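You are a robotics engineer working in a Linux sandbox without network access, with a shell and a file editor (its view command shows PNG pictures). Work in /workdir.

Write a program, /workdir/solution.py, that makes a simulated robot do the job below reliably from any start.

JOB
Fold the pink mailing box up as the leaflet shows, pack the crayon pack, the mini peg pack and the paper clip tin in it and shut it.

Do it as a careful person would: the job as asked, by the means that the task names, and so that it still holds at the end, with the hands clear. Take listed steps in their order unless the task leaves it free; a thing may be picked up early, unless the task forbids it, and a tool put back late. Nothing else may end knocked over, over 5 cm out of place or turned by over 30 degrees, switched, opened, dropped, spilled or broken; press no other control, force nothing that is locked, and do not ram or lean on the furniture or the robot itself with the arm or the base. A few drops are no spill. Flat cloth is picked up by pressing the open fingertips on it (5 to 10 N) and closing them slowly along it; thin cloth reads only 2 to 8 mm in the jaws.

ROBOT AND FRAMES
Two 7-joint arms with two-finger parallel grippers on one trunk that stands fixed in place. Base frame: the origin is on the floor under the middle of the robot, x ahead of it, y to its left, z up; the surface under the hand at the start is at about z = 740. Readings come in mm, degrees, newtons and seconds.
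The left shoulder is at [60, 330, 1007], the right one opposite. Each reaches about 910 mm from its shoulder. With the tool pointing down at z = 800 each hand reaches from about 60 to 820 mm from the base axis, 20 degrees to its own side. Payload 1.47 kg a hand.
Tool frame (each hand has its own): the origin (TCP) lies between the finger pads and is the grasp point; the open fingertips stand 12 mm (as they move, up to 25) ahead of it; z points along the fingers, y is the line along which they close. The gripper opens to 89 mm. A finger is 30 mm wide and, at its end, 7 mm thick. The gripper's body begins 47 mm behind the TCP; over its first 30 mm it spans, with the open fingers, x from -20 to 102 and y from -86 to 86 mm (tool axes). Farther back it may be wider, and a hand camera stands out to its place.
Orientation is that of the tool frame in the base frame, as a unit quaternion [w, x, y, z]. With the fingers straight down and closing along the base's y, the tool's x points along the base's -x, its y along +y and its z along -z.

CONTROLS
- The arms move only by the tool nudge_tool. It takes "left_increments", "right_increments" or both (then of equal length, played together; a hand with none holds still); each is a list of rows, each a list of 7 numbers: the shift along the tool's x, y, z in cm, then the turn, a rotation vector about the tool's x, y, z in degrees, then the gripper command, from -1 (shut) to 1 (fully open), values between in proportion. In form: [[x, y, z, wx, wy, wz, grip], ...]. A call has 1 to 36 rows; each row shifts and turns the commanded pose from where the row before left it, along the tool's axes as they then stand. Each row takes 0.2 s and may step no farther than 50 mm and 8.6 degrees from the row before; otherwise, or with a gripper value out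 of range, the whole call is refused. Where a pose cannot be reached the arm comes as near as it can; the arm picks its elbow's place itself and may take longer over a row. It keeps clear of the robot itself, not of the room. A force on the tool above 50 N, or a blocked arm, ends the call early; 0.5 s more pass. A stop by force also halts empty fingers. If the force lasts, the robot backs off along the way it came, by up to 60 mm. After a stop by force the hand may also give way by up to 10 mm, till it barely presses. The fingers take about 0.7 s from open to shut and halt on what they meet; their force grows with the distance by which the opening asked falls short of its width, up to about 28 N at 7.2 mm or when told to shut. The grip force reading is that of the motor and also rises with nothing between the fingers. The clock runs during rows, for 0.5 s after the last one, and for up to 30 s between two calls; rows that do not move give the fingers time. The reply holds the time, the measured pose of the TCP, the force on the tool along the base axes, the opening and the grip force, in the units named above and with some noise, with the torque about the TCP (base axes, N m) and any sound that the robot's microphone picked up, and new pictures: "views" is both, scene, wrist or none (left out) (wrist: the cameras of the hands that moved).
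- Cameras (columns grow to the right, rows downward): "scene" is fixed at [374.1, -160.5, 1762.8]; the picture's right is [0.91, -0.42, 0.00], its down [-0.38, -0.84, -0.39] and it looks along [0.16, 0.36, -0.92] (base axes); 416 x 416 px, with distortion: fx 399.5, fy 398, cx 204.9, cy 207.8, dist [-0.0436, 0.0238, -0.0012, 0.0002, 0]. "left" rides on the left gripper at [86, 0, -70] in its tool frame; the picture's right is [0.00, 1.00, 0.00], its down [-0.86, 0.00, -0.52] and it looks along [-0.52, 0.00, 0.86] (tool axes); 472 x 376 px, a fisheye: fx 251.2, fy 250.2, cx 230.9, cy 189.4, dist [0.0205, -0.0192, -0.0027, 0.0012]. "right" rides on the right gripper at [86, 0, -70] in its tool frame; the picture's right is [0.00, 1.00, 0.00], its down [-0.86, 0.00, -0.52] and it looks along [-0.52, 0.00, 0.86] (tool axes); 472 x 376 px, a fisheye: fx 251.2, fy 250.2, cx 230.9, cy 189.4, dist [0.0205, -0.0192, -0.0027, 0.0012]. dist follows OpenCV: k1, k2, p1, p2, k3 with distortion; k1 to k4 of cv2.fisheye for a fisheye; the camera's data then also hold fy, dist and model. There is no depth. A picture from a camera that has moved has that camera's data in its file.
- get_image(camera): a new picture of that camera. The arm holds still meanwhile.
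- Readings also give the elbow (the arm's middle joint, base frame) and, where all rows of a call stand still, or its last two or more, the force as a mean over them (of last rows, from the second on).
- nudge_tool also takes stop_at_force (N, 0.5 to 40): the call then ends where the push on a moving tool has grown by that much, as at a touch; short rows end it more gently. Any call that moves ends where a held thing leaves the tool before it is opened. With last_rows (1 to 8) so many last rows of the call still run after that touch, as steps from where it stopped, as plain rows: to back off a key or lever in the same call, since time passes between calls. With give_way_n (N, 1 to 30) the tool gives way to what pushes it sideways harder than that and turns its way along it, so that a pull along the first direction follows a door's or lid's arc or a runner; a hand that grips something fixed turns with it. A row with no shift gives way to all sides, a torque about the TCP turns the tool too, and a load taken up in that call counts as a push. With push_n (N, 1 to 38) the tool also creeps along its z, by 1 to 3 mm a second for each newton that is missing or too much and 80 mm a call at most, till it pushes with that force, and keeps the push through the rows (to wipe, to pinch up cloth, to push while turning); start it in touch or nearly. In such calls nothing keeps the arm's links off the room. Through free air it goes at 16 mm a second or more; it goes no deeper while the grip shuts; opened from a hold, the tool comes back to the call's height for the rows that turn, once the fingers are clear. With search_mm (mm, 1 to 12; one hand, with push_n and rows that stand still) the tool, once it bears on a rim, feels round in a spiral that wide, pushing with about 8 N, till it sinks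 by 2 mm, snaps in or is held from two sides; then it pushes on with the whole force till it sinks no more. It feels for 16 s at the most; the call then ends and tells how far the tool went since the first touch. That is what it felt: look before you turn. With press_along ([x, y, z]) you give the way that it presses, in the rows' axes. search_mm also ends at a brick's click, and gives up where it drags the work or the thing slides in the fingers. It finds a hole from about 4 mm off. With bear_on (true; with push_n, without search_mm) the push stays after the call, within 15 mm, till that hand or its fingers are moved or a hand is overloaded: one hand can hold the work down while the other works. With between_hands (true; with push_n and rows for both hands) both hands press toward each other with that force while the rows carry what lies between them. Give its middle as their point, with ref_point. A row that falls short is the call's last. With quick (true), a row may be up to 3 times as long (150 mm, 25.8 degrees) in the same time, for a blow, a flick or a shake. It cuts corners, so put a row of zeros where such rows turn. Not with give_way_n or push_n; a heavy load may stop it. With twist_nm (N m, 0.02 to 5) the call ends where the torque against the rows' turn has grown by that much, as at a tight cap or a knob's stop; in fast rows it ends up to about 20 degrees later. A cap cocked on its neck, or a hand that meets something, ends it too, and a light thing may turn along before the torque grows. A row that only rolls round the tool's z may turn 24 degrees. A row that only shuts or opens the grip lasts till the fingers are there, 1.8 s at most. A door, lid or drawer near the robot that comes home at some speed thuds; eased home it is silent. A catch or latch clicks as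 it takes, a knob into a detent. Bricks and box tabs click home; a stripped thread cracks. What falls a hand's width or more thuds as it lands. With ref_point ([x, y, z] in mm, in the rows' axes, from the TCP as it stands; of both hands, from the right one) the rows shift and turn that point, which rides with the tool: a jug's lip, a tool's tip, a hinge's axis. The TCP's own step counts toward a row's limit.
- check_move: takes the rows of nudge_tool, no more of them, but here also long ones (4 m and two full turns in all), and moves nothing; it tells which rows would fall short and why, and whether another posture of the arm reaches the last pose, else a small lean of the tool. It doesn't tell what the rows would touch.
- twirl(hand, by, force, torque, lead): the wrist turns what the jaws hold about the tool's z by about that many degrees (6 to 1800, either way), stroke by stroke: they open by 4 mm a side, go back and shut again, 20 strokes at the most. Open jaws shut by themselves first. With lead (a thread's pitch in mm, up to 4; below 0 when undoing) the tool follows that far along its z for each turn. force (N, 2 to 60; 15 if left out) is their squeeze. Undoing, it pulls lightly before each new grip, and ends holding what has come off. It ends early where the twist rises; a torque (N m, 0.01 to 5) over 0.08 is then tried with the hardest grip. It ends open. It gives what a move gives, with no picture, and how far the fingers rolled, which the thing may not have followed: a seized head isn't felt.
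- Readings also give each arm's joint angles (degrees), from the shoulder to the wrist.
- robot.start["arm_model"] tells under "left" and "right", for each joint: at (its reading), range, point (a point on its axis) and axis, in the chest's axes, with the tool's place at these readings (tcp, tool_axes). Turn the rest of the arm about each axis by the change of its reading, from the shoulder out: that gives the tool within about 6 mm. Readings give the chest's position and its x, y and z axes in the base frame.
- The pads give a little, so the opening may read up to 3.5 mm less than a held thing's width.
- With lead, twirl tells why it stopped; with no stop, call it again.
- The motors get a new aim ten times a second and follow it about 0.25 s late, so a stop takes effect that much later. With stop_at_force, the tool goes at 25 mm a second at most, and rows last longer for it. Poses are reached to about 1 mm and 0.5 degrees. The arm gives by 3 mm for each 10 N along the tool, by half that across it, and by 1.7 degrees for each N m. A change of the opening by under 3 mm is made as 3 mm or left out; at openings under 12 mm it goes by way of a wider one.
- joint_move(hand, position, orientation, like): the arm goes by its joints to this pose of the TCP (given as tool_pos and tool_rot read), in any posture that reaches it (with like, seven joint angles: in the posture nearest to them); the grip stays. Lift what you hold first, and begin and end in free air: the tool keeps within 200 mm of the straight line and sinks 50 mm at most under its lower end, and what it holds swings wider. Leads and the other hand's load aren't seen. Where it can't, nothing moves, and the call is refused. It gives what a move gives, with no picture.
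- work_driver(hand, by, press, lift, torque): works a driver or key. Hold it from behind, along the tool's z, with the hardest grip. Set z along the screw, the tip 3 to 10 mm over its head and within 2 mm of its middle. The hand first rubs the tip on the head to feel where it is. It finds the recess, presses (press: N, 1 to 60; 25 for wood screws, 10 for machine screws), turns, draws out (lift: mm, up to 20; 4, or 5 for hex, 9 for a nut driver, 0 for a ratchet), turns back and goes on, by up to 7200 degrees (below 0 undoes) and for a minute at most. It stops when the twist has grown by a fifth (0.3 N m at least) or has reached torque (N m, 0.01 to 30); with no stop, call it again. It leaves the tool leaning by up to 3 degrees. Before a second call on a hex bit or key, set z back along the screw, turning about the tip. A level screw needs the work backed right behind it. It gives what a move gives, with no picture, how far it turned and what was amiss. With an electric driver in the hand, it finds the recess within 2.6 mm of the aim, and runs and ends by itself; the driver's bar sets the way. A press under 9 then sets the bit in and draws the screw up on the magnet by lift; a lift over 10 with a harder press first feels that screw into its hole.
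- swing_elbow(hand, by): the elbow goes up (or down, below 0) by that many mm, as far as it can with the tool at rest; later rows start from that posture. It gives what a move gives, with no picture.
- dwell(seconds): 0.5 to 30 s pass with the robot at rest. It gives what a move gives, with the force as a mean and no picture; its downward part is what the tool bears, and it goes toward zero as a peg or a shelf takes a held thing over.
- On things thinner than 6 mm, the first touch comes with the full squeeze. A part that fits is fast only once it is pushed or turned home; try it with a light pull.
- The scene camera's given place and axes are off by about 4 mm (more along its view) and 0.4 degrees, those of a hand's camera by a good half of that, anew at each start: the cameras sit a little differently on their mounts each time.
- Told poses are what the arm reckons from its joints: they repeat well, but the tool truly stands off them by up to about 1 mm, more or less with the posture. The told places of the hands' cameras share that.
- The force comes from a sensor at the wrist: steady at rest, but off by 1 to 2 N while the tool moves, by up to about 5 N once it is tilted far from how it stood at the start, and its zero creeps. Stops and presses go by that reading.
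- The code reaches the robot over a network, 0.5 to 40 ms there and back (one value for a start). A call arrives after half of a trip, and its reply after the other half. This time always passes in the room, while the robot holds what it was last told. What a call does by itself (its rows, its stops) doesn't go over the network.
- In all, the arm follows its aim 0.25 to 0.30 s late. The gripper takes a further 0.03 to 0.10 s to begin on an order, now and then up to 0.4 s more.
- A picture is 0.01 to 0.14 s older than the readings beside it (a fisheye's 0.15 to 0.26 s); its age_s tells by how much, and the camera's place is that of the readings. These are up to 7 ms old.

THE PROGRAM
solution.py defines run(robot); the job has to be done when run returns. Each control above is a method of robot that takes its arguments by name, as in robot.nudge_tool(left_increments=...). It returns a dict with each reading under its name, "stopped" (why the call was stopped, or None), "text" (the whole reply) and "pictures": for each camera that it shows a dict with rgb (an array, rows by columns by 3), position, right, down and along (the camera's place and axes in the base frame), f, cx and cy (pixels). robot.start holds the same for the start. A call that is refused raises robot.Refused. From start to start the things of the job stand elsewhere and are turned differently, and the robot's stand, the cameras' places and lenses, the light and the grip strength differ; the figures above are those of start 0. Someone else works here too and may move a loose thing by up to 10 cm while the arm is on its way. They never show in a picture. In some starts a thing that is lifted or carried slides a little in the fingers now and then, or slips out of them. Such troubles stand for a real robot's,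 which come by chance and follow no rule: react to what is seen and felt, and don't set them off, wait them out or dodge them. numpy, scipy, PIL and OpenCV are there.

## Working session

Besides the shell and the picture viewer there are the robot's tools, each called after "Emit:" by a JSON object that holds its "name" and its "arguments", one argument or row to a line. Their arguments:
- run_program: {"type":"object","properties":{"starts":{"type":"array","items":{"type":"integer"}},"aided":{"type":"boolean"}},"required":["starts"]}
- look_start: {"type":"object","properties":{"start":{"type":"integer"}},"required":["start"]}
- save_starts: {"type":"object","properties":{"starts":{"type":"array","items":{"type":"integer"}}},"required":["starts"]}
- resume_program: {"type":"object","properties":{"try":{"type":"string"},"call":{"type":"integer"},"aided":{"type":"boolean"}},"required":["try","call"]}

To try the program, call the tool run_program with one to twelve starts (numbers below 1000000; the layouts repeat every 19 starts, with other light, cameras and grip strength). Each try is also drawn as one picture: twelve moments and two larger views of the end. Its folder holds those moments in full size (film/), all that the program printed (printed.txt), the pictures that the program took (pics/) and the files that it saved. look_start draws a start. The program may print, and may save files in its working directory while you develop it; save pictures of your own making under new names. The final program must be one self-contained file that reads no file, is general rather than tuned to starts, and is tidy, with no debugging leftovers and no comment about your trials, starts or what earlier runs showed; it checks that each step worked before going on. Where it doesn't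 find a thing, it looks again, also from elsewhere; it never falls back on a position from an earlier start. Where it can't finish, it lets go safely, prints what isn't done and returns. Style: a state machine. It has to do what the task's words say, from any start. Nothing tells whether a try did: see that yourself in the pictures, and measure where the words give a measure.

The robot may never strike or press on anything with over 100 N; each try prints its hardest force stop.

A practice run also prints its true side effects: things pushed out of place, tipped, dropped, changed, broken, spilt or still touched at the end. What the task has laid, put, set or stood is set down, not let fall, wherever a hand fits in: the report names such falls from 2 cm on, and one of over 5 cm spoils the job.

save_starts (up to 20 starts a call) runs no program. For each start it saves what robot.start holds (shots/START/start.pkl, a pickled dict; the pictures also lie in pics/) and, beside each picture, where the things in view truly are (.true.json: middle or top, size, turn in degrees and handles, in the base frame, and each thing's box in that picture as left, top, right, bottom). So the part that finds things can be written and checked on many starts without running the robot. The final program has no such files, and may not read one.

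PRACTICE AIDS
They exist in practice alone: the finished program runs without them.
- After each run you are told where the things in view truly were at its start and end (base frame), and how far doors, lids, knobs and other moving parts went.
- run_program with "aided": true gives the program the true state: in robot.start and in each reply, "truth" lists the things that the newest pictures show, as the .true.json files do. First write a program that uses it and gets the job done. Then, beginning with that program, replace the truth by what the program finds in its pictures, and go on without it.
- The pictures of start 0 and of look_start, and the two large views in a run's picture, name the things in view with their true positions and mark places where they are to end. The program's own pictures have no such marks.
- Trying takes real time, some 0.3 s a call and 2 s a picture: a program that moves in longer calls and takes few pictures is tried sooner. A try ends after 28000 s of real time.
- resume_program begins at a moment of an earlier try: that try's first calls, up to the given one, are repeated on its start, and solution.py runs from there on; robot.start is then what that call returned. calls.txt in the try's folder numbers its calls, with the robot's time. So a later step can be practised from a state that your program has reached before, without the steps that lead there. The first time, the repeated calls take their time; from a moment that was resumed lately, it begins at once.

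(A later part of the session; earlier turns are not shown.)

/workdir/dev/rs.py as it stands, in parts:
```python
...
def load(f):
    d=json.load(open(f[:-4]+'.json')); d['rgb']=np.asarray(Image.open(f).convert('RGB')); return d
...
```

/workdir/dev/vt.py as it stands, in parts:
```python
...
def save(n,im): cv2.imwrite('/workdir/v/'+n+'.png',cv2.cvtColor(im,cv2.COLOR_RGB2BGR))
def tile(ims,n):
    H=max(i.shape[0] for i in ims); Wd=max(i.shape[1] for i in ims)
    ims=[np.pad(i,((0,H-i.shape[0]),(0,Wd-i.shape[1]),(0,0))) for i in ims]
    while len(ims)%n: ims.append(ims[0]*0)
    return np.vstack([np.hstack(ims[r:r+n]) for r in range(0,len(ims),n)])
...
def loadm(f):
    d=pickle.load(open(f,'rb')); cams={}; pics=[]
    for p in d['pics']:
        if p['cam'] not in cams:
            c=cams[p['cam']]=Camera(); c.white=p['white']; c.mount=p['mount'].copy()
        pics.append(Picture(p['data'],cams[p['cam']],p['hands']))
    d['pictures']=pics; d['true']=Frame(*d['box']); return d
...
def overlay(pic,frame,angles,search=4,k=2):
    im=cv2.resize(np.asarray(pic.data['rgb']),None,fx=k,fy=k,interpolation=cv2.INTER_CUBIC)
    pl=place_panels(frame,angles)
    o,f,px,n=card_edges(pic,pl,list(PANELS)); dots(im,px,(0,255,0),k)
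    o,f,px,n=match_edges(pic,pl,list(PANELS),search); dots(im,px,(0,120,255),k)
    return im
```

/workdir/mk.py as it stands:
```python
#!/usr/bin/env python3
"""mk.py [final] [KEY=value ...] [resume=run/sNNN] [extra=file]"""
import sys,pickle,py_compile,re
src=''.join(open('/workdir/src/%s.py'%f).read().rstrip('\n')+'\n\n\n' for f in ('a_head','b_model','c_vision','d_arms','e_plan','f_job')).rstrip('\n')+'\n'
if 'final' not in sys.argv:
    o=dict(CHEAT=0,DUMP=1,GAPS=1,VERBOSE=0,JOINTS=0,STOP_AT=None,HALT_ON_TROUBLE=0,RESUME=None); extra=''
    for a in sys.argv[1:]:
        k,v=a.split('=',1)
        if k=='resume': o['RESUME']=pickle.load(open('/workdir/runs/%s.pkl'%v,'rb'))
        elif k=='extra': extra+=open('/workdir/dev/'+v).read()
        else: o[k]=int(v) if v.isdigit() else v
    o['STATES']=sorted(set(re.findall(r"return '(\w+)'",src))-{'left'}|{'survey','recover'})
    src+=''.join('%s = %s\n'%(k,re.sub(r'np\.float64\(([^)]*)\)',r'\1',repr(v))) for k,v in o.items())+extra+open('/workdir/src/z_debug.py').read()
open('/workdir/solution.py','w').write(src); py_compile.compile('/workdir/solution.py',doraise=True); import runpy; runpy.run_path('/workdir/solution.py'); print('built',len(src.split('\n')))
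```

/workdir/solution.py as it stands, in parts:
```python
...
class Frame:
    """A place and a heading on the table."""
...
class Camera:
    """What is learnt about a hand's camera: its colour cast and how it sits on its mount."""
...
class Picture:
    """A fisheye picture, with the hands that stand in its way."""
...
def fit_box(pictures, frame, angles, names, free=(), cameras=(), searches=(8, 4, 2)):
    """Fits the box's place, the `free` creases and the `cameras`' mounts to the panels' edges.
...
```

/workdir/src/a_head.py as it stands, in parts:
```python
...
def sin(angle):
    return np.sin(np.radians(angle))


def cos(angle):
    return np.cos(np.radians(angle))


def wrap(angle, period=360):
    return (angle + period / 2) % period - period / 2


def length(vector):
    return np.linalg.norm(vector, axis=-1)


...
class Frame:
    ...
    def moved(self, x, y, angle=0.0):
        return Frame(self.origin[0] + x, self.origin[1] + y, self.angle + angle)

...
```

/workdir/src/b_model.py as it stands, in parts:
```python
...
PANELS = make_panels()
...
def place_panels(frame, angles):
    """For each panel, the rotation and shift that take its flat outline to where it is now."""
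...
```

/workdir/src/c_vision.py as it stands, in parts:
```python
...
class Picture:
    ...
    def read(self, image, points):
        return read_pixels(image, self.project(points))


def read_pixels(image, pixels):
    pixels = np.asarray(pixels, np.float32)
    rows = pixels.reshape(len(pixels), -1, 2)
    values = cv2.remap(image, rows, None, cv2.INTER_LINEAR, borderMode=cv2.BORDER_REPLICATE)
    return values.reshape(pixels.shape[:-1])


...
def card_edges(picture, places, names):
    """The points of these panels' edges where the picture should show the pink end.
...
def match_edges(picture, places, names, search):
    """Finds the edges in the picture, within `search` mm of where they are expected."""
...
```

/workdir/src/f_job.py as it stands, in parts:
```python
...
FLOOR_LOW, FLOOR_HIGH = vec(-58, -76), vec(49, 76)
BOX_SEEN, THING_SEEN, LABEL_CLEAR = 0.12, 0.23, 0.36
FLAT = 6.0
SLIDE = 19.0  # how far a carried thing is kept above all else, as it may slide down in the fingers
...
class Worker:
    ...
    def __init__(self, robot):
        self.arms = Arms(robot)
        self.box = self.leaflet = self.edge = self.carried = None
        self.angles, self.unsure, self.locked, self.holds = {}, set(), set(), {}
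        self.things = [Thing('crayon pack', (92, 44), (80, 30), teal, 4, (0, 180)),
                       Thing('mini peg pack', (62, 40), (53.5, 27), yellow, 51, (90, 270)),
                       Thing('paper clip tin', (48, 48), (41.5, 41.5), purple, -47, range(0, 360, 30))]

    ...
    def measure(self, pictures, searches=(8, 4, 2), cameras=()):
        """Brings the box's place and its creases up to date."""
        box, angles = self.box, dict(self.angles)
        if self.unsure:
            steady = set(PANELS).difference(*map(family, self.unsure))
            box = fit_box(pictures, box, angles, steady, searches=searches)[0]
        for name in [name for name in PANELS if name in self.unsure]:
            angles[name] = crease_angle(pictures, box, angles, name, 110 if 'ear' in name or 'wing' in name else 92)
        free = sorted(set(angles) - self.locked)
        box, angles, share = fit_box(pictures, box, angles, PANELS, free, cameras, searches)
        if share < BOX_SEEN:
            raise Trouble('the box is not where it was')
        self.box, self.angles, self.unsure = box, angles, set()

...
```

```bash
cd /workdir && cat dev/vt.py; cat > dev/shares.py <<'E'
import sys, glob, pickle, importlib.util, numpy as np, collections
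spec=importlib.util.spec_from_file_location('S', sys.argv[1]); S=importlib.util.module_from_spec(spec); spec.loader.exec_module(S)
res=collections.defaultdict(list)
for run in sys.argv[2:]:
  for f in sorted(glob.glob('runs/%s*/m*.pkl'%run)):
    d=pickle.load(open(f,'rb')); cams={}; pics=[]
    for p in d['pics']:
        c=cams.setdefault(p['cam'],S.Camera()); c.white=p['white']; c.mount=p['mount']
        pics.append(S.Picture(p['data'],c,p['hands']))
    fr=S.Frame(*d['box']); an={k:v for k,v in d['angles'].items() if abs(v)>1.5}
    out=S.fit_box(pics,fr,an,S.PANELS,sorted(set(an)-d['locked']),(),(2,))
    res[d['state']].append((round(out[2],2),f[5:-4]))
for k,v in res.items():
    v.sort(); print(k,len(v),'med',v[len(v)//2][0],v[:4])
E
time python3 dev/shares.py solution.py 089 081
```

```text
import glob,json,time,pickle,sys,os
for f in ('a_head','b_model','c_vision','d_arms','e_plan','f_job'): exec(open('/workdir/src/%s.py'%f).read())
np.set_printoptions(precision=1,suppress=True,linewidth=200)
def loadd(f):
    p=json.load(open(f[:-4]+'.json')); p['rgb']=cv2.cvtColor(cv2.imread(f),cv2.COLOR_BGR2RGB); return p
def save(n,im): cv2.imwrite('/workdir/v/'+n+'.png',cv2.cvtColor(im,cv2.COLOR_RGB2BGR))
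def tile(ims,n):
    H=max(i.shape[0] for i in ims); Wd=max(i.shape[1] for i in ims)
    ims=[np.pad(i,((0,H-i.shape[0]),(0,Wd-i.shape[1]),(0,0))) for i in ims]
    while len(ims)%n: ims.append(ims[0]*0)
    return np.vstack([np.hstack(ims[r:r+n]) for r in range(0,len(ims),n)])
def mkpic(f,cam,w=89):
    d=loadd(f); r,dn,al=(np.array(d[k]) for k in ('right','down','along'))
    z=-0.5195*dn+0.8545*al; z/=length(z); x=np.cross(r,z); R=np.array([x,r,z]).T
    return Picture(d,cam,[(np.array(d['position'])-R@vec(86,0,-70),R,w)])
def truth_frame(T):
    t=T['pink mailing box']; c=vec(*t['centre'][:2])
    ref={'right side':(0,86.5),'left side':(0,-86.5),'back wall':(-66.5,0),'front wall':(66.5,0),'lid':(-120,0),'lid flap':(-242,0),'wall top':(120,0),'inner wall':(126.5,0)}
    P=[(ref[n],T[n]['pivot'][:2]) for n in ref if n in T]+[((0,0),c)]
    A=np.array([p[0] for p in P],float); Q=np.array([p[1] for p in P],float); a=A-A.mean(0); q=Q-Q.mean(0)
    th=np.degrees(np.arctan2((a[:,0]*q[:,1]-a[:,1]*q[:,0]).sum(),(a*q).sum()))
    c=Q.mean(0)-turn(th*EZ)[:2,:2]@A.mean(0); return Frame(*c,th)
def err(f,t): return np.r_[t.local(f.origin)[:2],wrap(f.angle-t.angle)]
def dots(im,px,col,k=1):
    for p in px: cv2.circle(im,(int((p[0]+.5)*k),int((p[1]+.5)*k)),1,col,-1)
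def loadm(f):
    d=pickle.load(open(f,'rb')); cams={}; pics=[]
    for p in d['pics']:
        if p['cam'] not in cams:
            c=cams[p['cam']]=Camera(); c.white=p['white']; c.mount=p['mount'].copy()
        pics.append(Picture(p['data'],cams[p['cam']],p['hands']))
    d['pictures']=pics; d['true']=Frame(*d['box']); return d
def ab(n): return ''.join(w[0] for w in n.split()).upper() + (n[-2] if n[-1] == '1' else '')
def overlay(pic,frame,angles,search=4,k=2):
    im=cv2.resize(np.asarray(pic.data['rgb']),None,fx=k,fy=k,interpolation=cv2.INTER_CUBIC)
    pl=place_panels(frame,angles)
    o,f,px,n=card_edges(pic,pl,list(PANELS)); dots(im,px,(0,255,0),k)
    o,f,px,n=match_edges(pic,pl,list(PANELS),search); dots(im,px,(0,120,255),k)
    return im
survey 16 med 0.33 [(np.float64(0.14), '081_start60/m01'), (np.float64(0.17), '089_start45/m01'), (np.float64(0.28), '081_start46/m01'), (np.float64(0.28), '089_start43/m01')]
calibrate 16 med 0.3 [(np.float64(0.12), '089_start45/m02'), (np.float64(0.22), '089_start43/m02'), (np.float64(0.24), '081_start39/m02'), (np.float64(0.26), '081_start60/m02')]
fold_first_side 48 med 0.36 [(np.float64(0.15), '081_start60/m04'), (np.float64(0.15), '089_start41/m04'), (np.float64(0.15), '089_start45/m04'), (np.float64(0.15), '089_start51/m04')]
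drag_blank 32 med 0.42 [(np.float64(0.12), '081_start60/m07'), (np.float64(0.22), '081_start39/m06'), (np.float64(0.26), '089_start45/m07'), (np.float64(0.26), '089_start48/m06')]
fold_sides 32 med 0.25 [(np.float64(0.14), '081_start61/m09'), (np.float64(0.16), '081_start37/m09'), (np.float64(0.16), '081_start46/m09'), (np.float64(0.19), '089_start41/m09')]
fold_front_ears 48 med 0.24 [(np.float64(0.17), '081_start37/m10'), (np.float64(0.17), '081_start60/m10'), (np.float64(0.19), '081_start61/m10'), (np.float64(0.19), '089_start43/m10')]
fold_back_ears 48 med 0.22 [(np.float64(0.18), '089_start41/m15'), (np.float64(0.18), '089_start45/m13'), (np.float64(0.19), '081_start37/m14'), (np.float64(0.19), '081_start61/m13')]
raise_front 48 med 0.31 [(np.float64(0.22), '081_start61/m16'), (np.float64(0.24), '089_start47/m16'), (np.float64(0.25), '089_start51/m16'), (np.float64(0.26), '081_start38/m16')]
lock_front 17 med 0.45 [(np.float64(0.35), '081_start60/m19'), (np.float64(0.39), '089_start45/m19'), (np.float64(0.41), '081_start46/m19'), (np.float64(0.41), '089_start47/m19')]
fold_wings 66 med 0.22 [(np.float64(0.13), '089_start48/m23'), (np.float64(0.14), '081_start46/m21'), (np.float64(0.14), '081_start48/m25'), (np.float64(0.14), '081_start60/m21')]
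raise_back 64 med 0.35 [(np.float64(0.22), '081_start60/m24'), (np.float64(0.22), '081_start60/m26'), (np.float64(0.26), '081_start48/m29'), (np.float64(0.28), '081_start46/m24')]
lower_lid 32 med 0.38 [(np.float64(0.23), '089_start45/m29'), (np.float64(0.24), '081_start61/m29'), (np.float64(0.24), '089_start47/m29'), (np.float64(0.24), '089_start48/m30')]
tuck_flap 16 med 0.24 [(np.float64(0.17), '081_start39/m31'), (np.float64(0.18), '089_start51/m34'), (np.float64(0.19), '081_start46/m34'), (np.float64(0.19), '089_start42/m34')]
press_lid 16 med 0.37 [(np.float64(0.28), '081_start61/m31'), (np.float64(0.32), '081_start46/m35'), (np.float64(0.32), '081_start48/m34'), (np.float64(0.32), '089_start51/m35')]
recover 6 med 0.41 [(np.float64(0.34), '081_start46/m28'), (np.float64(0.4), '081_start48/m20'), (np.float64(0.4), '081_start63/m06'), (np.float64(0.41), '089_start51/m28')]
pack 12 med 0.46 [(np.float64(0.41), '089_start51/m29'), (np.float64(0.43), '081_start63/m29'), (np.float64(0.43), '089_start42/m31'), (np.float64(0.44), '081_start46/m31')]
roll_front 1 med 0.17 [(np.float64(0.17), '081_start48/m21')]
real	1m12.921s
user	1m12.026s
sys	0m0.336s
```

```bash
cd /workdir && cat > dev/shares2.py <<'E'
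exec(open('/workdir/dev/vt.py').read())
rng=np.random.default_rng(int(sys.argv[1])); out=[]
def stats(pics,fr,an,free,searches):
    fr,an,share=fit_box(pics,fr,an,PANELS,free,(),searches)
    pl=place_panels(fr,an); n=0; g=[]
    for p in pics:
        _,_,px,nm=card_edges(p,pl,PANELS); n+=len(px)
        if len(px): g.append(np.c_[read_pixels(np.ascontiguousarray(p.rgb[...,1]),px-2*nm),read_pixels(p.bright,px-2*nm)])
    return fr,dict(agree=round(share*(n+80)),n=n,g=np.vstack(g) if g else np.zeros((0,2)))
for run in sys.argv[2:]:
  for f in sorted(glob.glob('runs/%s*/m*.pkl'%run)):
    d=loadm(f); pics=d['pictures']; an={k:v for k,v in d['angles'].items() if abs(v)>1.5}; free=sorted(set(an)-d['locked'])
    fr,pos=stats(pics,d['true'],an,free,(2,)); negs=[]
    for k in range(2):
        a=rng.uniform(0,360); r=rng.uniform(25,100); w=rng.uniform(-10,10)*k
        f2,neg=stats(pics,fr.moved(r*cos(a),r*sin(a),w),an,free,(8,4,2)); neg['off']=(length(f2.origin-fr.origin),wrap(f2.angle-fr.angle)); negs.append(neg)
    out.append((f[5:-4],d['state'],pos,negs))
pickle.dump(out,open('/tmp/shares%s.pkl'%sys.argv[1],'wb'))
E
(OMP_NUM_THREADS=1 python3 dev/shares2.py 1 089 078 > /tmp/s1.log 2>&1 &) ; time OMP_NUM_THREADS=1 python3 dev/shares2.py 2 081 080; cat /tmp/s1.log
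```

```text
real	7m15.162s
user	7m11.797s
sys	0m0.567s
```

```bash
cd /workdir && ls -la /tmp/shares*.pkl; cat > dev/shares3.py <<'E'
import pickle, numpy as np
np.set_printoptions(precision=3,suppress=True,linewidth=200)
D=pickle.load(open('/tmp/shares1.pkl','rb'))+pickle.load(open('/tmp/shares2.pkl','rb'))
for name,fn in (('now',lambda s:s['agree']/(s['n']+80)),('g<240',lambda s:s['agree']/((s['g'][:,0]<240).sum()+80)),('g<220',lambda s:s['agree']/((s['g'][:,0]<220).sum()+80)),('g<230,b>35',lambda s:s['agree']/(((s['g'][:,0]<230)&(s['g'][:,1]>35)).sum()+80))):
    P=np.array([fn(d[2]) for d in D]); N=[(fn(n),d[0],d[1],np.round(n['off'])) for d in D for n in d[3] if n['off'][0]>8]
    n=np.array([x[0] for x in N])
    print(name,len(P),'pos pct',np.percentile(P,[0,.3,1,2,5,50]),'neg pct',np.percentile(n,[50,90,95,99,100]), [(t,int((P<t).sum()),int((n>t).sum())) for t in (.08,.09,.1,.11,.12,.13)])
    print('   ',[(D[i][0],D[i][1],round(float(P[i]),3)) for i in np.argsort(P)[:6]])
    if name=='now':
        import collections
        for st in dict.fromkeys(d[1] for d in D):
            p=np.array([fn(d[2]) for d in D if d[1]==st]); q=np.array([x[0] for x in N if x[2]==st])
            print('      ',st,len(p),np.percentile(p,[0,5,50]),np.percentile(q,[50,95,100]))
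E
python3 dev/shares3.py; grep -n "^TRIES\|TRIES =" solution.py
```

```text
-rw-r--r-- 1 agent agent 2658347 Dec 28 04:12 /tmp/shares1.pkl
-rw-r--r-- 1 agent agent 3066567 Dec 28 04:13 /tmp/shares2.pkl
now 977 pos pct [0.087 0.122 0.141 0.153 0.172 0.291] neg pct [0.034 0.102 0.135 0.222 0.287] [(0.08, 0, 314), (0.09, 1, 261), (0.1, 1, 200), (0.11, 1, 154), (0.12, 3, 123), (0.13, 5, 103)]
    [('080_start33/m21', 'fold_wings', 0.087), ('089_start45/m02', 'calibrate', 0.116), ('080_start31/m10', 'fold_front_ears', 0.117), ('081_start60/m07', 'drag_blank', 0.123), ('080_start33/m04', 'fold_first_side', 0.129), ('089_start48/m23', 'fold_wings', 0.134)]
       survey 30 [0.139 0.152 0.324] [0.03 0.16 0.19]
       calibrate 30 [0.116 0.152 0.297] [0.033 0.085 0.192]
       fold_first_side 90 [0.129 0.161 0.358] [0.039 0.124 0.275]
       drag_blank 60 [0.123 0.262 0.392] [0.035 0.167 0.257]
       fold_sides 60 [0.141 0.161 0.246] [0.028 0.111 0.149]
       fold_front_ears 90 [0.117 0.165 0.242] [0.026 0.094 0.114]
       fold_back_ears 90 [0.172 0.182 0.226] [0.024 0.055 0.076]
       raise_front 91 [0.161 0.211 0.304] [0.035 0.084 0.163]
       lock_front 31 [0.292 0.32  0.431] [0.039 0.1   0.232]
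       fold_wings 124 [0.087 0.154 0.22 ] [0.026 0.092 0.265]
       raise_back 123 [0.216 0.268 0.359] [0.062 0.168 0.242]
       lower_lid 60 [0.17  0.239 0.351] [0.073 0.193 0.287]
       tuck_flap 30 [0.162 0.17  0.245] [0.076 0.194 0.28 ]
       press_lid 30 [0.184 0.206 0.349] [0.039 0.221 0.286]
       recover 13 [0.302 0.324 0.405] [0.038 0.136 0.222]
       pack 24 [0.252 0.263 0.429] [0.029 0.114 0.266]
       roll_front 1 [0.172 0.172 0.172] [0.043 0.067 0.069]
g<240 977 pos pct [0.096 0.14  0.154 0.162 0.179 0.302] neg pct [0.037 0.11  0.148 0.227 0.299] [(0.08, 0, 374), (0.09, 0, 302), (0.1, 1, 244), (0.11, 1, 193), (0.12, 2, 149), (0.13, 2, 127)]
    [('080_start33/m21', 'fold_wings', 0.096), ('080_start31/m10', 'fold_front_ears', 0.117), ('089_start48/m23', 'fold_wings', 0.136), ('081_start61/m09', 'fold_sides', 0.141), ('081_start46/m21', 'fold_wings', 0.145), ('081_start48/m25', 'fold_wings', 0.145)]
g<220 977 pos pct [0.106 0.14  0.161 0.167 0.184 0.311] neg pct [0.04  0.118 0.161 0.25  0.338] [(0.08, 0, 424), (0.09, 0, 346), (0.1, 0, 275), (0.11, 1, 231), (0.12, 2, 184), (0.13, 2, 150)]
    [('080_start33/m21', 'fold_wings', 0.106), ('080_start31/m10', 'fold_front_ears', 0.117), ('089_start48/m23', 'fold_wings', 0.137), ('081_start61/m09', 'fold_sides', 0.141), ('080_start31/m09', 'fold_sides', 0.147), ('081_start48/m25', 'fold_wings', 0.147)]
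g<230,b>35 977 pos pct [0.101 0.142 0.155 0.165 0.183 0.308] neg pct [0.039 0.116 0.158 0.241 0.317] [(0.08, 0, 404), (0.09, 0, 333), (0.1, 0, 267), (0.11, 1, 218), (0.12, 2, 167), (0.13, 2, 137)]
    [('080_start33/m21', 'fold_wings', 0.101), ('080_start31/m10', 'fold_front_ears', 0.117), ('089_start48/m23', 'fold_wings', 0.137), ('081_start61/m09', 'fold_sides', 0.143), ('081_start48/m25', 'fold_wings', 0.146), ('080_start31/m09', 'fold_sides', 0.148)]
1359:TRIES, MOST_STATES = 6, 80
```

```bash
cd /workdir && grep -n "not where" runs/080_start33/log.txt runs/089_start45/log.txt runs/080_start31/log.txt; grep -n "m2[0-4]" runs/080_start33/log.txt; cat > dev/ov.py <<'E'
exec(open('/workdir/dev/vt.py').read())
ims=[]
for f in sys.argv[1:]:
    d=loadm('/workdir/runs/'+f+'.pkl'); an={k:v for k,v in d['angles'].items() if abs(v)>1.5}; free=sorted(set(an)-d['locked'])
    fr,an,sh=fit_box(d['pictures'],d['true'],an,PANELS,free,(),(2,)); pl=place_panels(fr,an)
    for p in d['pictures'][:2]:
        ims.append(cv2.resize(overlay(p,fr,an,2),None,fx=.7,fy=.7,interpolation=cv2.INTER_AREA)); print(f,sh,len(card_edges(p,pl,PANELS)[0]),len(match_edges(p,pl,PANELS,2)[0]))
save('a',tile(ims,2))
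E
python3 dev/ov.py 080_start33/m21 080_start31/m10
```

```text
36:219  m20 err [-0.7 -0.6  0.4] moved [-3.7  3.5] -0.6 BE- 96/89 
38:234  m21 err [-1.1 -1.6  0.3] moved [0.7 2.1] 0.3 BE- 96/89 W+ 95/95 
40:249  m22 err [-1.  -0.8  0.5] moved [ 0.5 -0.5] -1.4 BE- 97/89 W- 97/92 
42:264  m23 err [-1.9 -0.5  0.5] moved [1.6 0.5] -0.5 BE- 99/89 F 46/44 
46:273  m24 err [2.1 0.2 0.4] moved [ 4.9 -3.8] -0.2 BE- 98/89 
080_start33/m21 0.08673469387755102 65 28
080_start33/m21 0.08673469387755102 51 27
080_start31/m10 0.11666666666666667 28 5
080_start31/m10 0.11666666666666667 72 46
```

View /workdir/v/a.png

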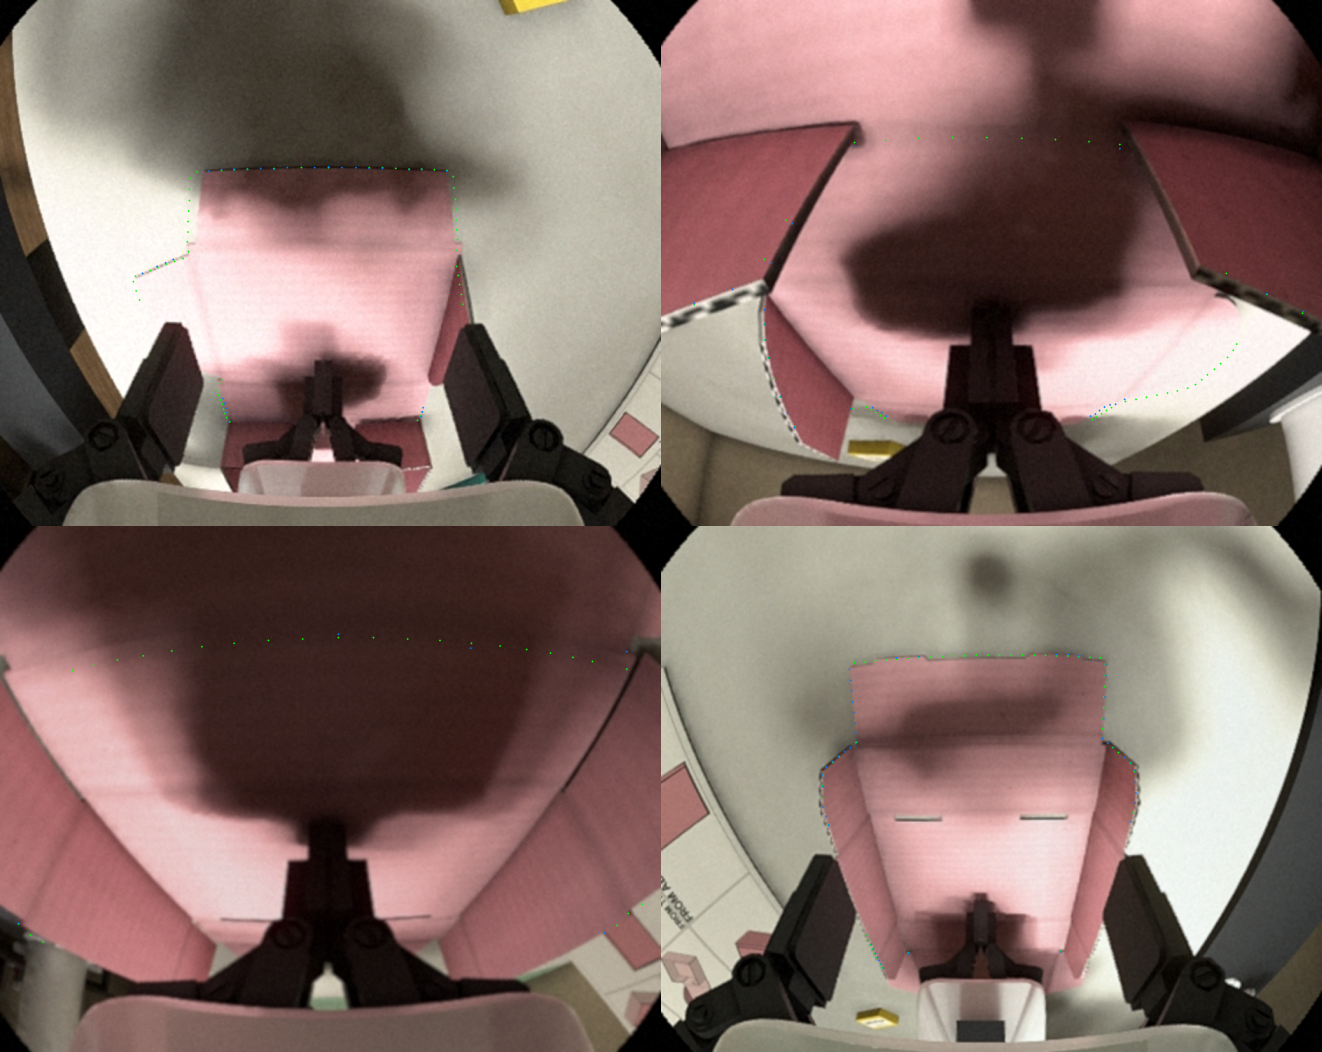

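```bash
cd /workdir && grep -n "suppress(\|except " src/[a-f]*.py; python3 - <<'E'
p='src/f_job.py'; s=open(p).read()
def sub(a,b):
    global s
    assert s.count(a)==1,a
    s=s.replace(a,b)
sub("BOX_SEEN, THING_SEEN, LABEL_CLEAR = 0.12, 0.23, 0.36\n","BOX_SEEN, BOX_GLIMPSED = 0.12, 0.07\nTHING_SEEN, LABEL_CLEAR = 0.23, 0.36\n")
sub("self.box = self.leaflet = self.edge = self.carried = None","self.box = self.missed_at = self.leaflet = self.edge = self.carried = None")
sub('''        """Brings the box's place and its creases up to date."""
''','''        """Brings the box's place and its creases up to date.

        Glare can wash its edges out: where it was missed and then found again, fewer of them will do.
        """
''')
sub('''        if share < BOX_SEEN:
''','''        found_again = self.missed_at and length(self.box.origin - self.missed_at.origin) < 12
        if share < (BOX_GLIMPSED if found_again else BOX_SEEN):
            self.missed_at = self.box
''')
open(p,'w').write(s)
E
./mk.py final; diff solution.py dev/old/final_097.py; sed -n '/def locate/,/def inspect/p' solution.py; sed -n '/^class Job/,/def fold_sides/p' solution.py
```

```text
src/f_job.py:809:        except (Trouble, robot.Refused) as trouble:
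src/f_job.py:817:    with suppress(Trouble, robot.Refused):
built 1784
964,965c964
< BOX_SEEN, BOX_GLIMPSED = 0.12, 0.07
< THING_SEEN, LABEL_CLEAR = 0.23, 0.36
---
> BOX_SEEN, THING_SEEN, LABEL_CLEAR = 0.12, 0.23, 0.36
983c982
<         self.box = self.missed_at = self.leaflet = self.edge = self.carried = None
---
>         self.box = self.leaflet = self.edge = self.carried = None
1079,1082c1078
<         """Brings the box's place and its creases up to date.
< 
<         Glare can wash its edges out: where it was missed and then found again, fewer of them will do.
<         """
---
>         """Brings the box's place and its creases up to date."""
1091,1093c1087
<         found_again = self.missed_at and length(self.box.origin - self.missed_at.origin) < 12
<         if share < (BOX_GLIMPSED if found_again else BOX_SEEN):
<             self.missed_at = self.box
---
>         if share < BOX_SEEN:
    def locate(self, headings):
        """Looks over the whole table for the box and for the things that are not yet packed."""
        pictures, missing, found = [], [thing for thing in self.things if not thing.packed], False
        for view in VIEWS:
            pictures += self.overview(view)
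            box = None if found else find_box(pictures, self.angles, self.box.angle + np.array(headings))
            if box:
                self.box, found = box, True
                self.measure(pictures, (14, 7, 3))
            missing = [thing for thing in missing if not (self.spot(pictures, thing) or found and self.search(thing))]
            if found and not missing:
                return
        raise Trouble('the box or a thing to pack is not to be seen')

    def inspect(self, hand, x, z=150, searches=(8, 4, 2)):
class Job(Worker):
    """Each state is a method: it does one step, checks it, and names the state that follows."""

    task = 'survey'

    def survey(self):
        pictures = self.overview(VIEWS[0])
        for view in VIEWS[1:]:
            pictures += self.overview(view)
            high = [picture for picture in pictures if picture.eye[2] > 1100]
            (leaflet, seen), (edge, sharp), box = find_leaflet(high), find_table_edge(high), find_box(pictures, {})
            if box and seen > 0.05 and sharp > 0.2 and all(self.spot(pictures, thing) for thing in self.things):
                self.box, self.leaflet, self.edge = box, leaflet, edge
                self.measure(pictures, searches=(14, 7, 3))
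                return 'calibrate'
        raise Trouble('the blank, the leaflet or a thing to pack is not to be seen')

    def calibrate(self):
        """Learns how the cameras sit on the hands, from views of the blank with the wrists turned."""
        pictures = self.circle(FRONT_HAND) + self.circle(BACK_HAND)
        self.measure(pictures, (12, 6, 3, 2), list(self.arms.cameras.values()))
        return 'fold_first_side'

    def work_place(self):
        """Where the box is folded: with room for the fingers toward the table's edge and the leaflet."""
        nearest = max(self.edge.world((0, y, 0))[0] for y in (-250, 250)) + 160
        farthest = self.leaflet.world(LEAFLET_FOOTPRINT)[:, 0].min() - 185
        return Frame(max(min(460, farthest), nearest), -40, WORK_ANGLE)

    def fold_first_side(self):
        if max(self.angles.get(side(sign), 0) for sign in (1, -1)) > 65:
            return 'drag_blank'
        fold, (point, rot) = plan_first_side(self.box, self.relief(10, self.box), self.edge)
        holder = OTHER[fold.hand]
        self.rest(fold.hand)
        self.travel(holder, *pressing(self.box, vec(*point) + 110 * EZ, rot), 89)
        self.measure([self.arms.look(hand) for hand in OTHER], searches=(12, 6, 3))
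        self.hold(holder, point, rot)
        view = fold.hinge + 70 * fold.panel.out + 140 * EZ, downward(lean_and_roll(fold.steep)[1])
        self.travel(fold.hand, *self.box.pose(*view), 89)
        self.measure([self.arms.look(hand) for hand in OTHER])
        self.bend(fold, SIDE_BEND, 6)
        self.measure(self.circle(holder), (12, 6, 3))
        self.need(fold.name, 65)
        return 'drag_blank'

    def drag_blank(self):
        arms, goal = self.arms, self.work_place()
        sign = max((1, -1), key=lambda s: self.angles.get(side(s), 0))
        there = length(self.box.origin - goal.origin) < 12 and abs(wrap(self.box.angle - goal.angle)) < 5
        hand, roll, frames, count = plan_drag(self.box, goal, sign, self.leaflet, self.things, self.edge)
        for thing in self.things:
            gaps = [blank_distance(frame.local(thing.frame.world(thing.top))).min() for frame in frames]
            if gaps[-1] < 22 or (not there and min(gaps) < min(10, gaps[0] - 1)):
                self.put_aside(thing, frames)
                return 'drag_blank'
        if there:
            return 'fold_sides'

        def pinch(frame, y=HALF_WIDTH, z=PINCH_HEIGHT):
            return frame.pose((0, sign * y, z), downward(roll), SHUT_TIP)

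        self.rest(OTHER[hand])
        self.travel(hand, *pinch(self.box, 30, 130), 89)
        self.measure([arms.look(each) for each in OTHER])
        if self.angles[side(sign)] < 55:
            return 'fold_first_side'
        self.travel(hand, *pinch(self.box, HALF_WIDTH + 8), 50)
        arms.move(hand, [(*pinch(self.box), 0)])
        if not 1 < arms.grip(hand, 0) < 7:
            self.unsure.add(side(sign))
            raise Trouble('the side is not between the fingers')
        arms.arrive(hand, [pinch(frame) for frame in frames[1:count]], step=18, angle=5)
        arms.grip(hand, 44)
        self.box = frames[count - 1]
        self.locate(range(-30, 31, 3))
        return 'drag_blank'

    def fold_sides(self):
```

Emit:
{"name": "run_program", "arguments": {
  "starts": [129,119,120,121,122,123,124,125,126,127,128]
}}

```text
start 129: the program ran to its end; ended at 886 s after 408 calls; force stops 0; side effects: none; picture: runs/098_start129/film.png
truly, at the start (base frame, mm): pink mailing box middle [594.0, 40.0, 741.0], turned 84.0 degrees; crayon pack middle [647.0, -191.0, 748.0], turned 109.0 degrees; pink mailing box inside top [592.0, 41.0, 743.0], turned 84.0 degrees; mini peg pack middle [557.0, 456.0, 748.0], turned -173.0 degrees; paper clip tin middle [742.0, -158.0, 748.0], turned -10.0 degrees; pink mailing box right back ear middle [514.0, 163.0, 741.0], turned to 0.0 degrees (shut 90.0, open 0.0); pink mailing box right side middle [606.0, 153.0, 741.0], turned to -0.0 degrees (shut 90.0, open 0.0); pink mailing box left back ear middle [490.0, -62.0, 741.0], turned to 0.0 degrees (shut 90.0, open 0.0); pink mailing box left lid wing middle [400.0, -40.0, 741.0], turned to 0.0 degrees (shut 90.0, open 0.0); pink mailing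 box right lid wing middle [422.0, 162.0, 741.0], turned to 0.0 degrees (shut 90.0, open 0.0); pink mailing box right front ear middle [698.0, 143.0, 741.0], turned to -0.0 degrees (shut 90.0, open 0.0); pink mailing box left side middle [582.0, -72.0, 741.0], turned to -0.0 degrees (shut 90.0, open 0.0); pink mailing box back wall middle [501.0, 51.0, 741.0], turned to -0.0 degrees (shut 90.0, open 0.0); pink mailing box lid middle [414.0, 60.0, 741.0], turned to -0.0 degrees (shut 90.0, open 0.0); pink mailing box left front ear middle [674.0, -82.0, 741.0], turned to -0.0 degrees (shut 90.0, open 0.0); pink mailing box lid flap middle [331.0, 69.0, 741.0], turned to 0.0 degrees (shut 90.0, open 0.0)
truly, at the end (base frame, mm): pink mailing box middle [476.0, -45.0, 741.0], turned 0.0 degrees; pink mailing box wall top middle [476.0, -109.0, 794.0], turned to 91.9 degrees (shut 90.0, open 0.0); pink mailing box front wall middle [476.0, -112.0, 768.0], turned to 89.5 degrees (shut 90.0, open 0.0); pink mailing box inner wall middle [476.0, -105.0, 768.0], turned to 87.4 degrees (shut 90.0, open 0.0); pink mailing box lid flap middle [476.0, -101.0, 772.0], turned to 87.2 degrees (shut 90.0, open 0.0); pink mailing box right front ear middle [533.0, -109.0, 768.0], turned to 89.6 degrees (shut 90.0, open 0.0); pink mailing box lid middle [476.0, -38.0, 794.0], turned to 92.6 degrees (shut 90.0, open 0.0); pink mailing box left side middle [390.0, -45.0, 768.0], turned to 90.3 degrees (shut 90.0, open 0.0); pink mailing box back wall middle [476.0, 22.0, 768.0], turned to 87.6 degrees (shut 90.0, open 0.0); pink mailing box right lid wing middle [557.0, -41.0, 775.0], turned to 93.8 degrees (shut 90.0, open 0.0); pink mailing box right side middle [563.0, -46.0,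 768.0], turned to 89.5 degrees (shut 90.0, open 0.0); pink mailing box right back ear middle [533.0, 18.0, 768.0], turned to 89.5 degrees (shut 90.0, open 0.0)
truly, parts that move: pink mailing box right back ear turns from 90 (shut) to 0 (open) degrees: 0 at the start, -2.6 to 170.9 on the way, 89.5 at the end; pink mailing box right side turns from 90 (shut) to 0 (open) degrees: -0 at the start, -0 to 135.8 on the way, 89.5 at the end; pink mailing box left back ear turns from 90 (shut) to 0 (open) degrees: 0 at the start, -3.9 to 167.2 on the way, 89.5 at the end; pink mailing box left lid wing turns from 90 (shut) to 0 (open) degrees: 0 at the start, 0 to 158.4 on the way, 92.5 at the end; pink mailing box right lid wing turns from 90 (shut) to 0 (open) degrees: 0 at the start, 0 to 161.1 on the way, 93.8 at the end; pink mailing box right front ear turns from 90 (shut) to 0 (open) degrees: -0 at the start, -2.6 to 144.4 on the way, 89.6 at the end; pink mailing box left side turns from 90 (shut) to 0 (open) degrees: -0 at the start, -0 to 136.5 on the way, 90.3 at the end; pink mailing box back wall turns from 90 (shut) to 0 (open) degrees: -0 at the start, -1.3 to 90.8 on the way, 87.6 at the end
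The box is folded, packed and shut.

start 119: the program ran to its end; ended at 869 s after 406 calls; force stops 0; side effects: none; picture: runs/098_start119/film.png
truly, at the start (base frame, mm): pink mailing box middle [603.0, 44.0, 741.0], turned 75.0 degrees; crayon pack middle [783.0, -307.0, 748.0], turned -25.0 degrees; pink mailing box inside top [602.0, 44.0, 743.0], turned 75.0 degrees; mini peg pack middle [622.0, 288.0, 748.0], turned -5.0 degrees; paper clip tin middle [566.0, -181.0, 748.0], turned -94.0 degrees; pink mailing box left back ear middle [485.0, -42.0, 741.0], turned to 0.0 degrees (shut 90.0, open 0.0); pink mailing box left lid wing middle [399.0, -7.0, 741.0], turned to 0.0 degrees (shut 90.0, open 0.0); pink mailing box left side middle [574.0, -65.0, 741.0], turned to -0.0 degrees (shut 90.0, open 0.0); pink mailing box right lid wing middle [451.0, 189.0, 741.0], turned to 0.0 degrees (shut 90.0, open 0.0); pink mailing box lid middle [428.0, 90.0, 741.0], turned to -0.0 degrees (shut 90.0, open 0.0); pink mailing box lid flap middle [347.0, 112.0, 741.0], turned to 0.0 degrees (shut 90.0, open 0.0); pink mailing box right back ear middle [543.0, 177.0, 741.0], turned to 0.0 degrees (shut 90.0, open 0.0); pink mailing box left front ear middle [664.0, -89.0, 741.0], turned to -0.0 degrees (shut 90.0, open 0.0); pink mailing box back wall middle [513.0, 68.0, 741.0], turned to -0.0 degrees (shut 90.0, open 0.0); pink mailing box right side middle [632.0, 153.0, 741.0], turned to -0.0 degrees (shut 90.0, open 0.0); pink mailing box front wall middle [693.0, 20.0, 741.0], turned to -0.0 degrees (shut 90.0, open 0.0)
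truly, at the end (base frame, mm): pink mailing box middle [479.0, -42.0, 741.0], turned 0.0 degrees; pink mailing box wall top middle [479.0, -106.0, 794.0], turned to 91.4 degrees (shut 90.0, open 0.0); pink mailing box front wall middle [479.0, -109.0, 768.0], turned to 89.5 degrees (shut 90.0, open 0.0); pink mailing box inner wall middle [479.0, -102.0, 768.0], turned to 87.9 degrees (shut 90.0, open 0.0); pink mailing box lid flap middle [479.0, -97.0, 773.0], turned to 87.4 degrees (shut 90.0, open 0.0); pink mailing box right front ear middle [536.0, -105.0, 768.0], turned to 89.6 degrees (shut 90.0, open 0.0); pink mailing box lid middle [479.0, -35.0, 795.0], turned to 92.2 degrees (shut 90.0, open 0.0); pink mailing box left lid wing middle [398.0, -38.0, 775.0], turned to 92.4 degrees (shut 90.0, open 0.0); pink mailing box left side middle [393.0, -42.0, 768.0], turned to 90.3 degrees (shut 90.0, open 0.0); pink mailing box back wall middle [479.0, 26.0, 768.0], turned to 87.6 degrees (shut 90.0, open 0.0); pink mailing box right lid wing middle [560.0, -38.0, 775.0], turned to 92.9 degrees (shut 90.0, open 0.0); pink mailing box right side middle [565.0, -42.0, 768.0], turned to 90.9 degrees (shut 90.0, open 0.0); pink mailing box right back ear middle [535.0, 22.0, 768.0], turned to 89.5 degrees (shut 90.0, open 0.0)
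truly, parts that move: pink mailing box left back ear turns from 90 (shut) to 0 (open) degrees: 0 at the start, -3.8 to 158.5 on the way, 89.5 at the end; pink mailing box left lid wing turns from 90 (shut) to 0 (open) degrees: 0 at the start, 0 to 158.5 on the way, 92.4 at the end; pink mailing box left side turns from 90 (shut) to 0 (open) degrees: -0 at the start, -0 to 136.5 on the way, 90.3 at the end; pink mailing box right lid wing turns from 90 (shut) to 0 (open) degrees: 0 at the start, 0 to 159.3 on the way, 92.9 at the end; pink mailing box lid turns from 90 (shut) to 0 (open) degrees: -0 at the start, -0.2 to 92.2 on the way, 92.2 at the end; pink mailing box lid flap turns from 90 (shut) to 0 (open) degrees: 0 at the start, 0 to 100 on the way, 87.4 at the end; pink mailing box right back ear turns from 90 (shut) to 0 (open) degrees: 0 at the start, -2.3 to 156.6 on the way, 89.5 at the end; pink mailing box left front ear turns from 90 (shut) to 0 (open) degrees: -0 at the start, -3.9 to 150 on the way, 89.6 at the end
The box is folded, packed and shut.

start 120: the program ran to its end; ended at 968 s after 448 calls; force stops 0; side effects: none; picture: runs/098_start120/film.png
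truly, at the start (base frame, mm): pink mailing box middle [471.0, 188.0, 741.0], turned 137.0 degrees; crayon pack middle [665.0, -104.0, 748.0], turned 10.0 degrees; pink mailing box inside top [470.0, 187.0, 743.0], turned 137.0 degrees; mini peg pack middle [512.0, 443.0, 748.0], turned 64.0 degrees; paper clip tin middle [594.0, -291.0, 748.0], turned -118.0 degrees; pink mailing box left lid wing middle [419.0, -16.0, 741.0], turned to 0.0 degrees (shut 90.0, open 0.0); pink mailing box right side middle [389.0, 266.0, 741.0], turned to -0.0 degrees (shut 90.0, open 0.0); pink mailing box right back ear middle [325.0, 198.0, 741.0], turned to 0.0 degrees (shut 90.0, open 0.0); pink mailing box right front ear middle [452.0, 333.0, 741.0], turned to -0.0 degrees (shut 90.0, open 0.0); pink mailing box left back ear middle [490.0, 44.0, 741.0], turned to 0.0 degrees (shut 90.0, open 0.0); pink mailing box back wall middle [407.0, 120.0, 741.0], turned to -0.0 degrees (shut 90.0, open 0.0); pink mailing box lid flap middle [290.0, -5.0, 741.0], turned to 0.0 degrees (shut 90.0, open 0.0); pink mailing box front wall middle [535.0, 256.0, 741.0], turned to -0.0 degrees (shut 90.0, open 0.0); pink mailing box lid middle [347.0, 56.0, 741.0], turned to -0.0 degrees (shut 90.0, open 0.0); pink mailing box wall top middle [555.0, 278.0, 741.0], turned to -0.0 degrees (shut 90.0, open 0.0); pink mailing box right lid wing middle [271.0, 123.0, 741.0], turned to 0.0 degrees (shut 90.0, open 0.0)
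truly, at the end (base frame, mm): pink mailing box middle [477.0, -45.0, 741.0], turned -1.0 degrees; pink mailing box wall top middle [475.0, -108.0, 794.0], turned to 92.4 degrees (shut 90.0, open 0.0); pink mailing box front wall middle [475.0, -111.0, 768.0], turned to 89.5 degrees (shut 90.0, open 0.0); pink mailing box inner wall middle [475.0, -104.0, 768.0], turned to 86.9 degrees (shut 90.0, open 0.0); pink mailing box lid flap middle [475.0, -100.0, 771.0], turned to 86.8 degrees (shut 90.0, open 0.0); pink mailing box right front ear middle [532.0, -109.0, 768.0], turned to 89.6 degrees (shut 90.0, open 0.0); pink mailing box lid middle [477.0, -38.0, 794.0], turned to 92.9 degrees (shut 90.0, open 0.0); pink mailing box left lid wing middle [396.0, -38.0, 774.0], turned to 93.0 degrees (shut 90.0, open 0.0); pink mailing box left side middle [391.0, -42.0, 768.0], turned to 90.7 degrees (shut 90.0, open 0.0); pink mailing box right lid wing middle [558.0, -42.0, 774.0], turned to 92.3 degrees (shut 90.0, open 0.0); pink mailing box back wall middle [478.0, 23.0, 768.0], turned to 87.6 degrees (shut 90.0, open 0.0); pink mailing box right side middle [563.0, -47.0, 768.0], turned to 90.5 degrees (shut 90.0, open 0.0); pink mailing box right back ear middle [535.0, 17.0, 768.0], turned to 89.5 degrees (shut 90.0, open 0.0)
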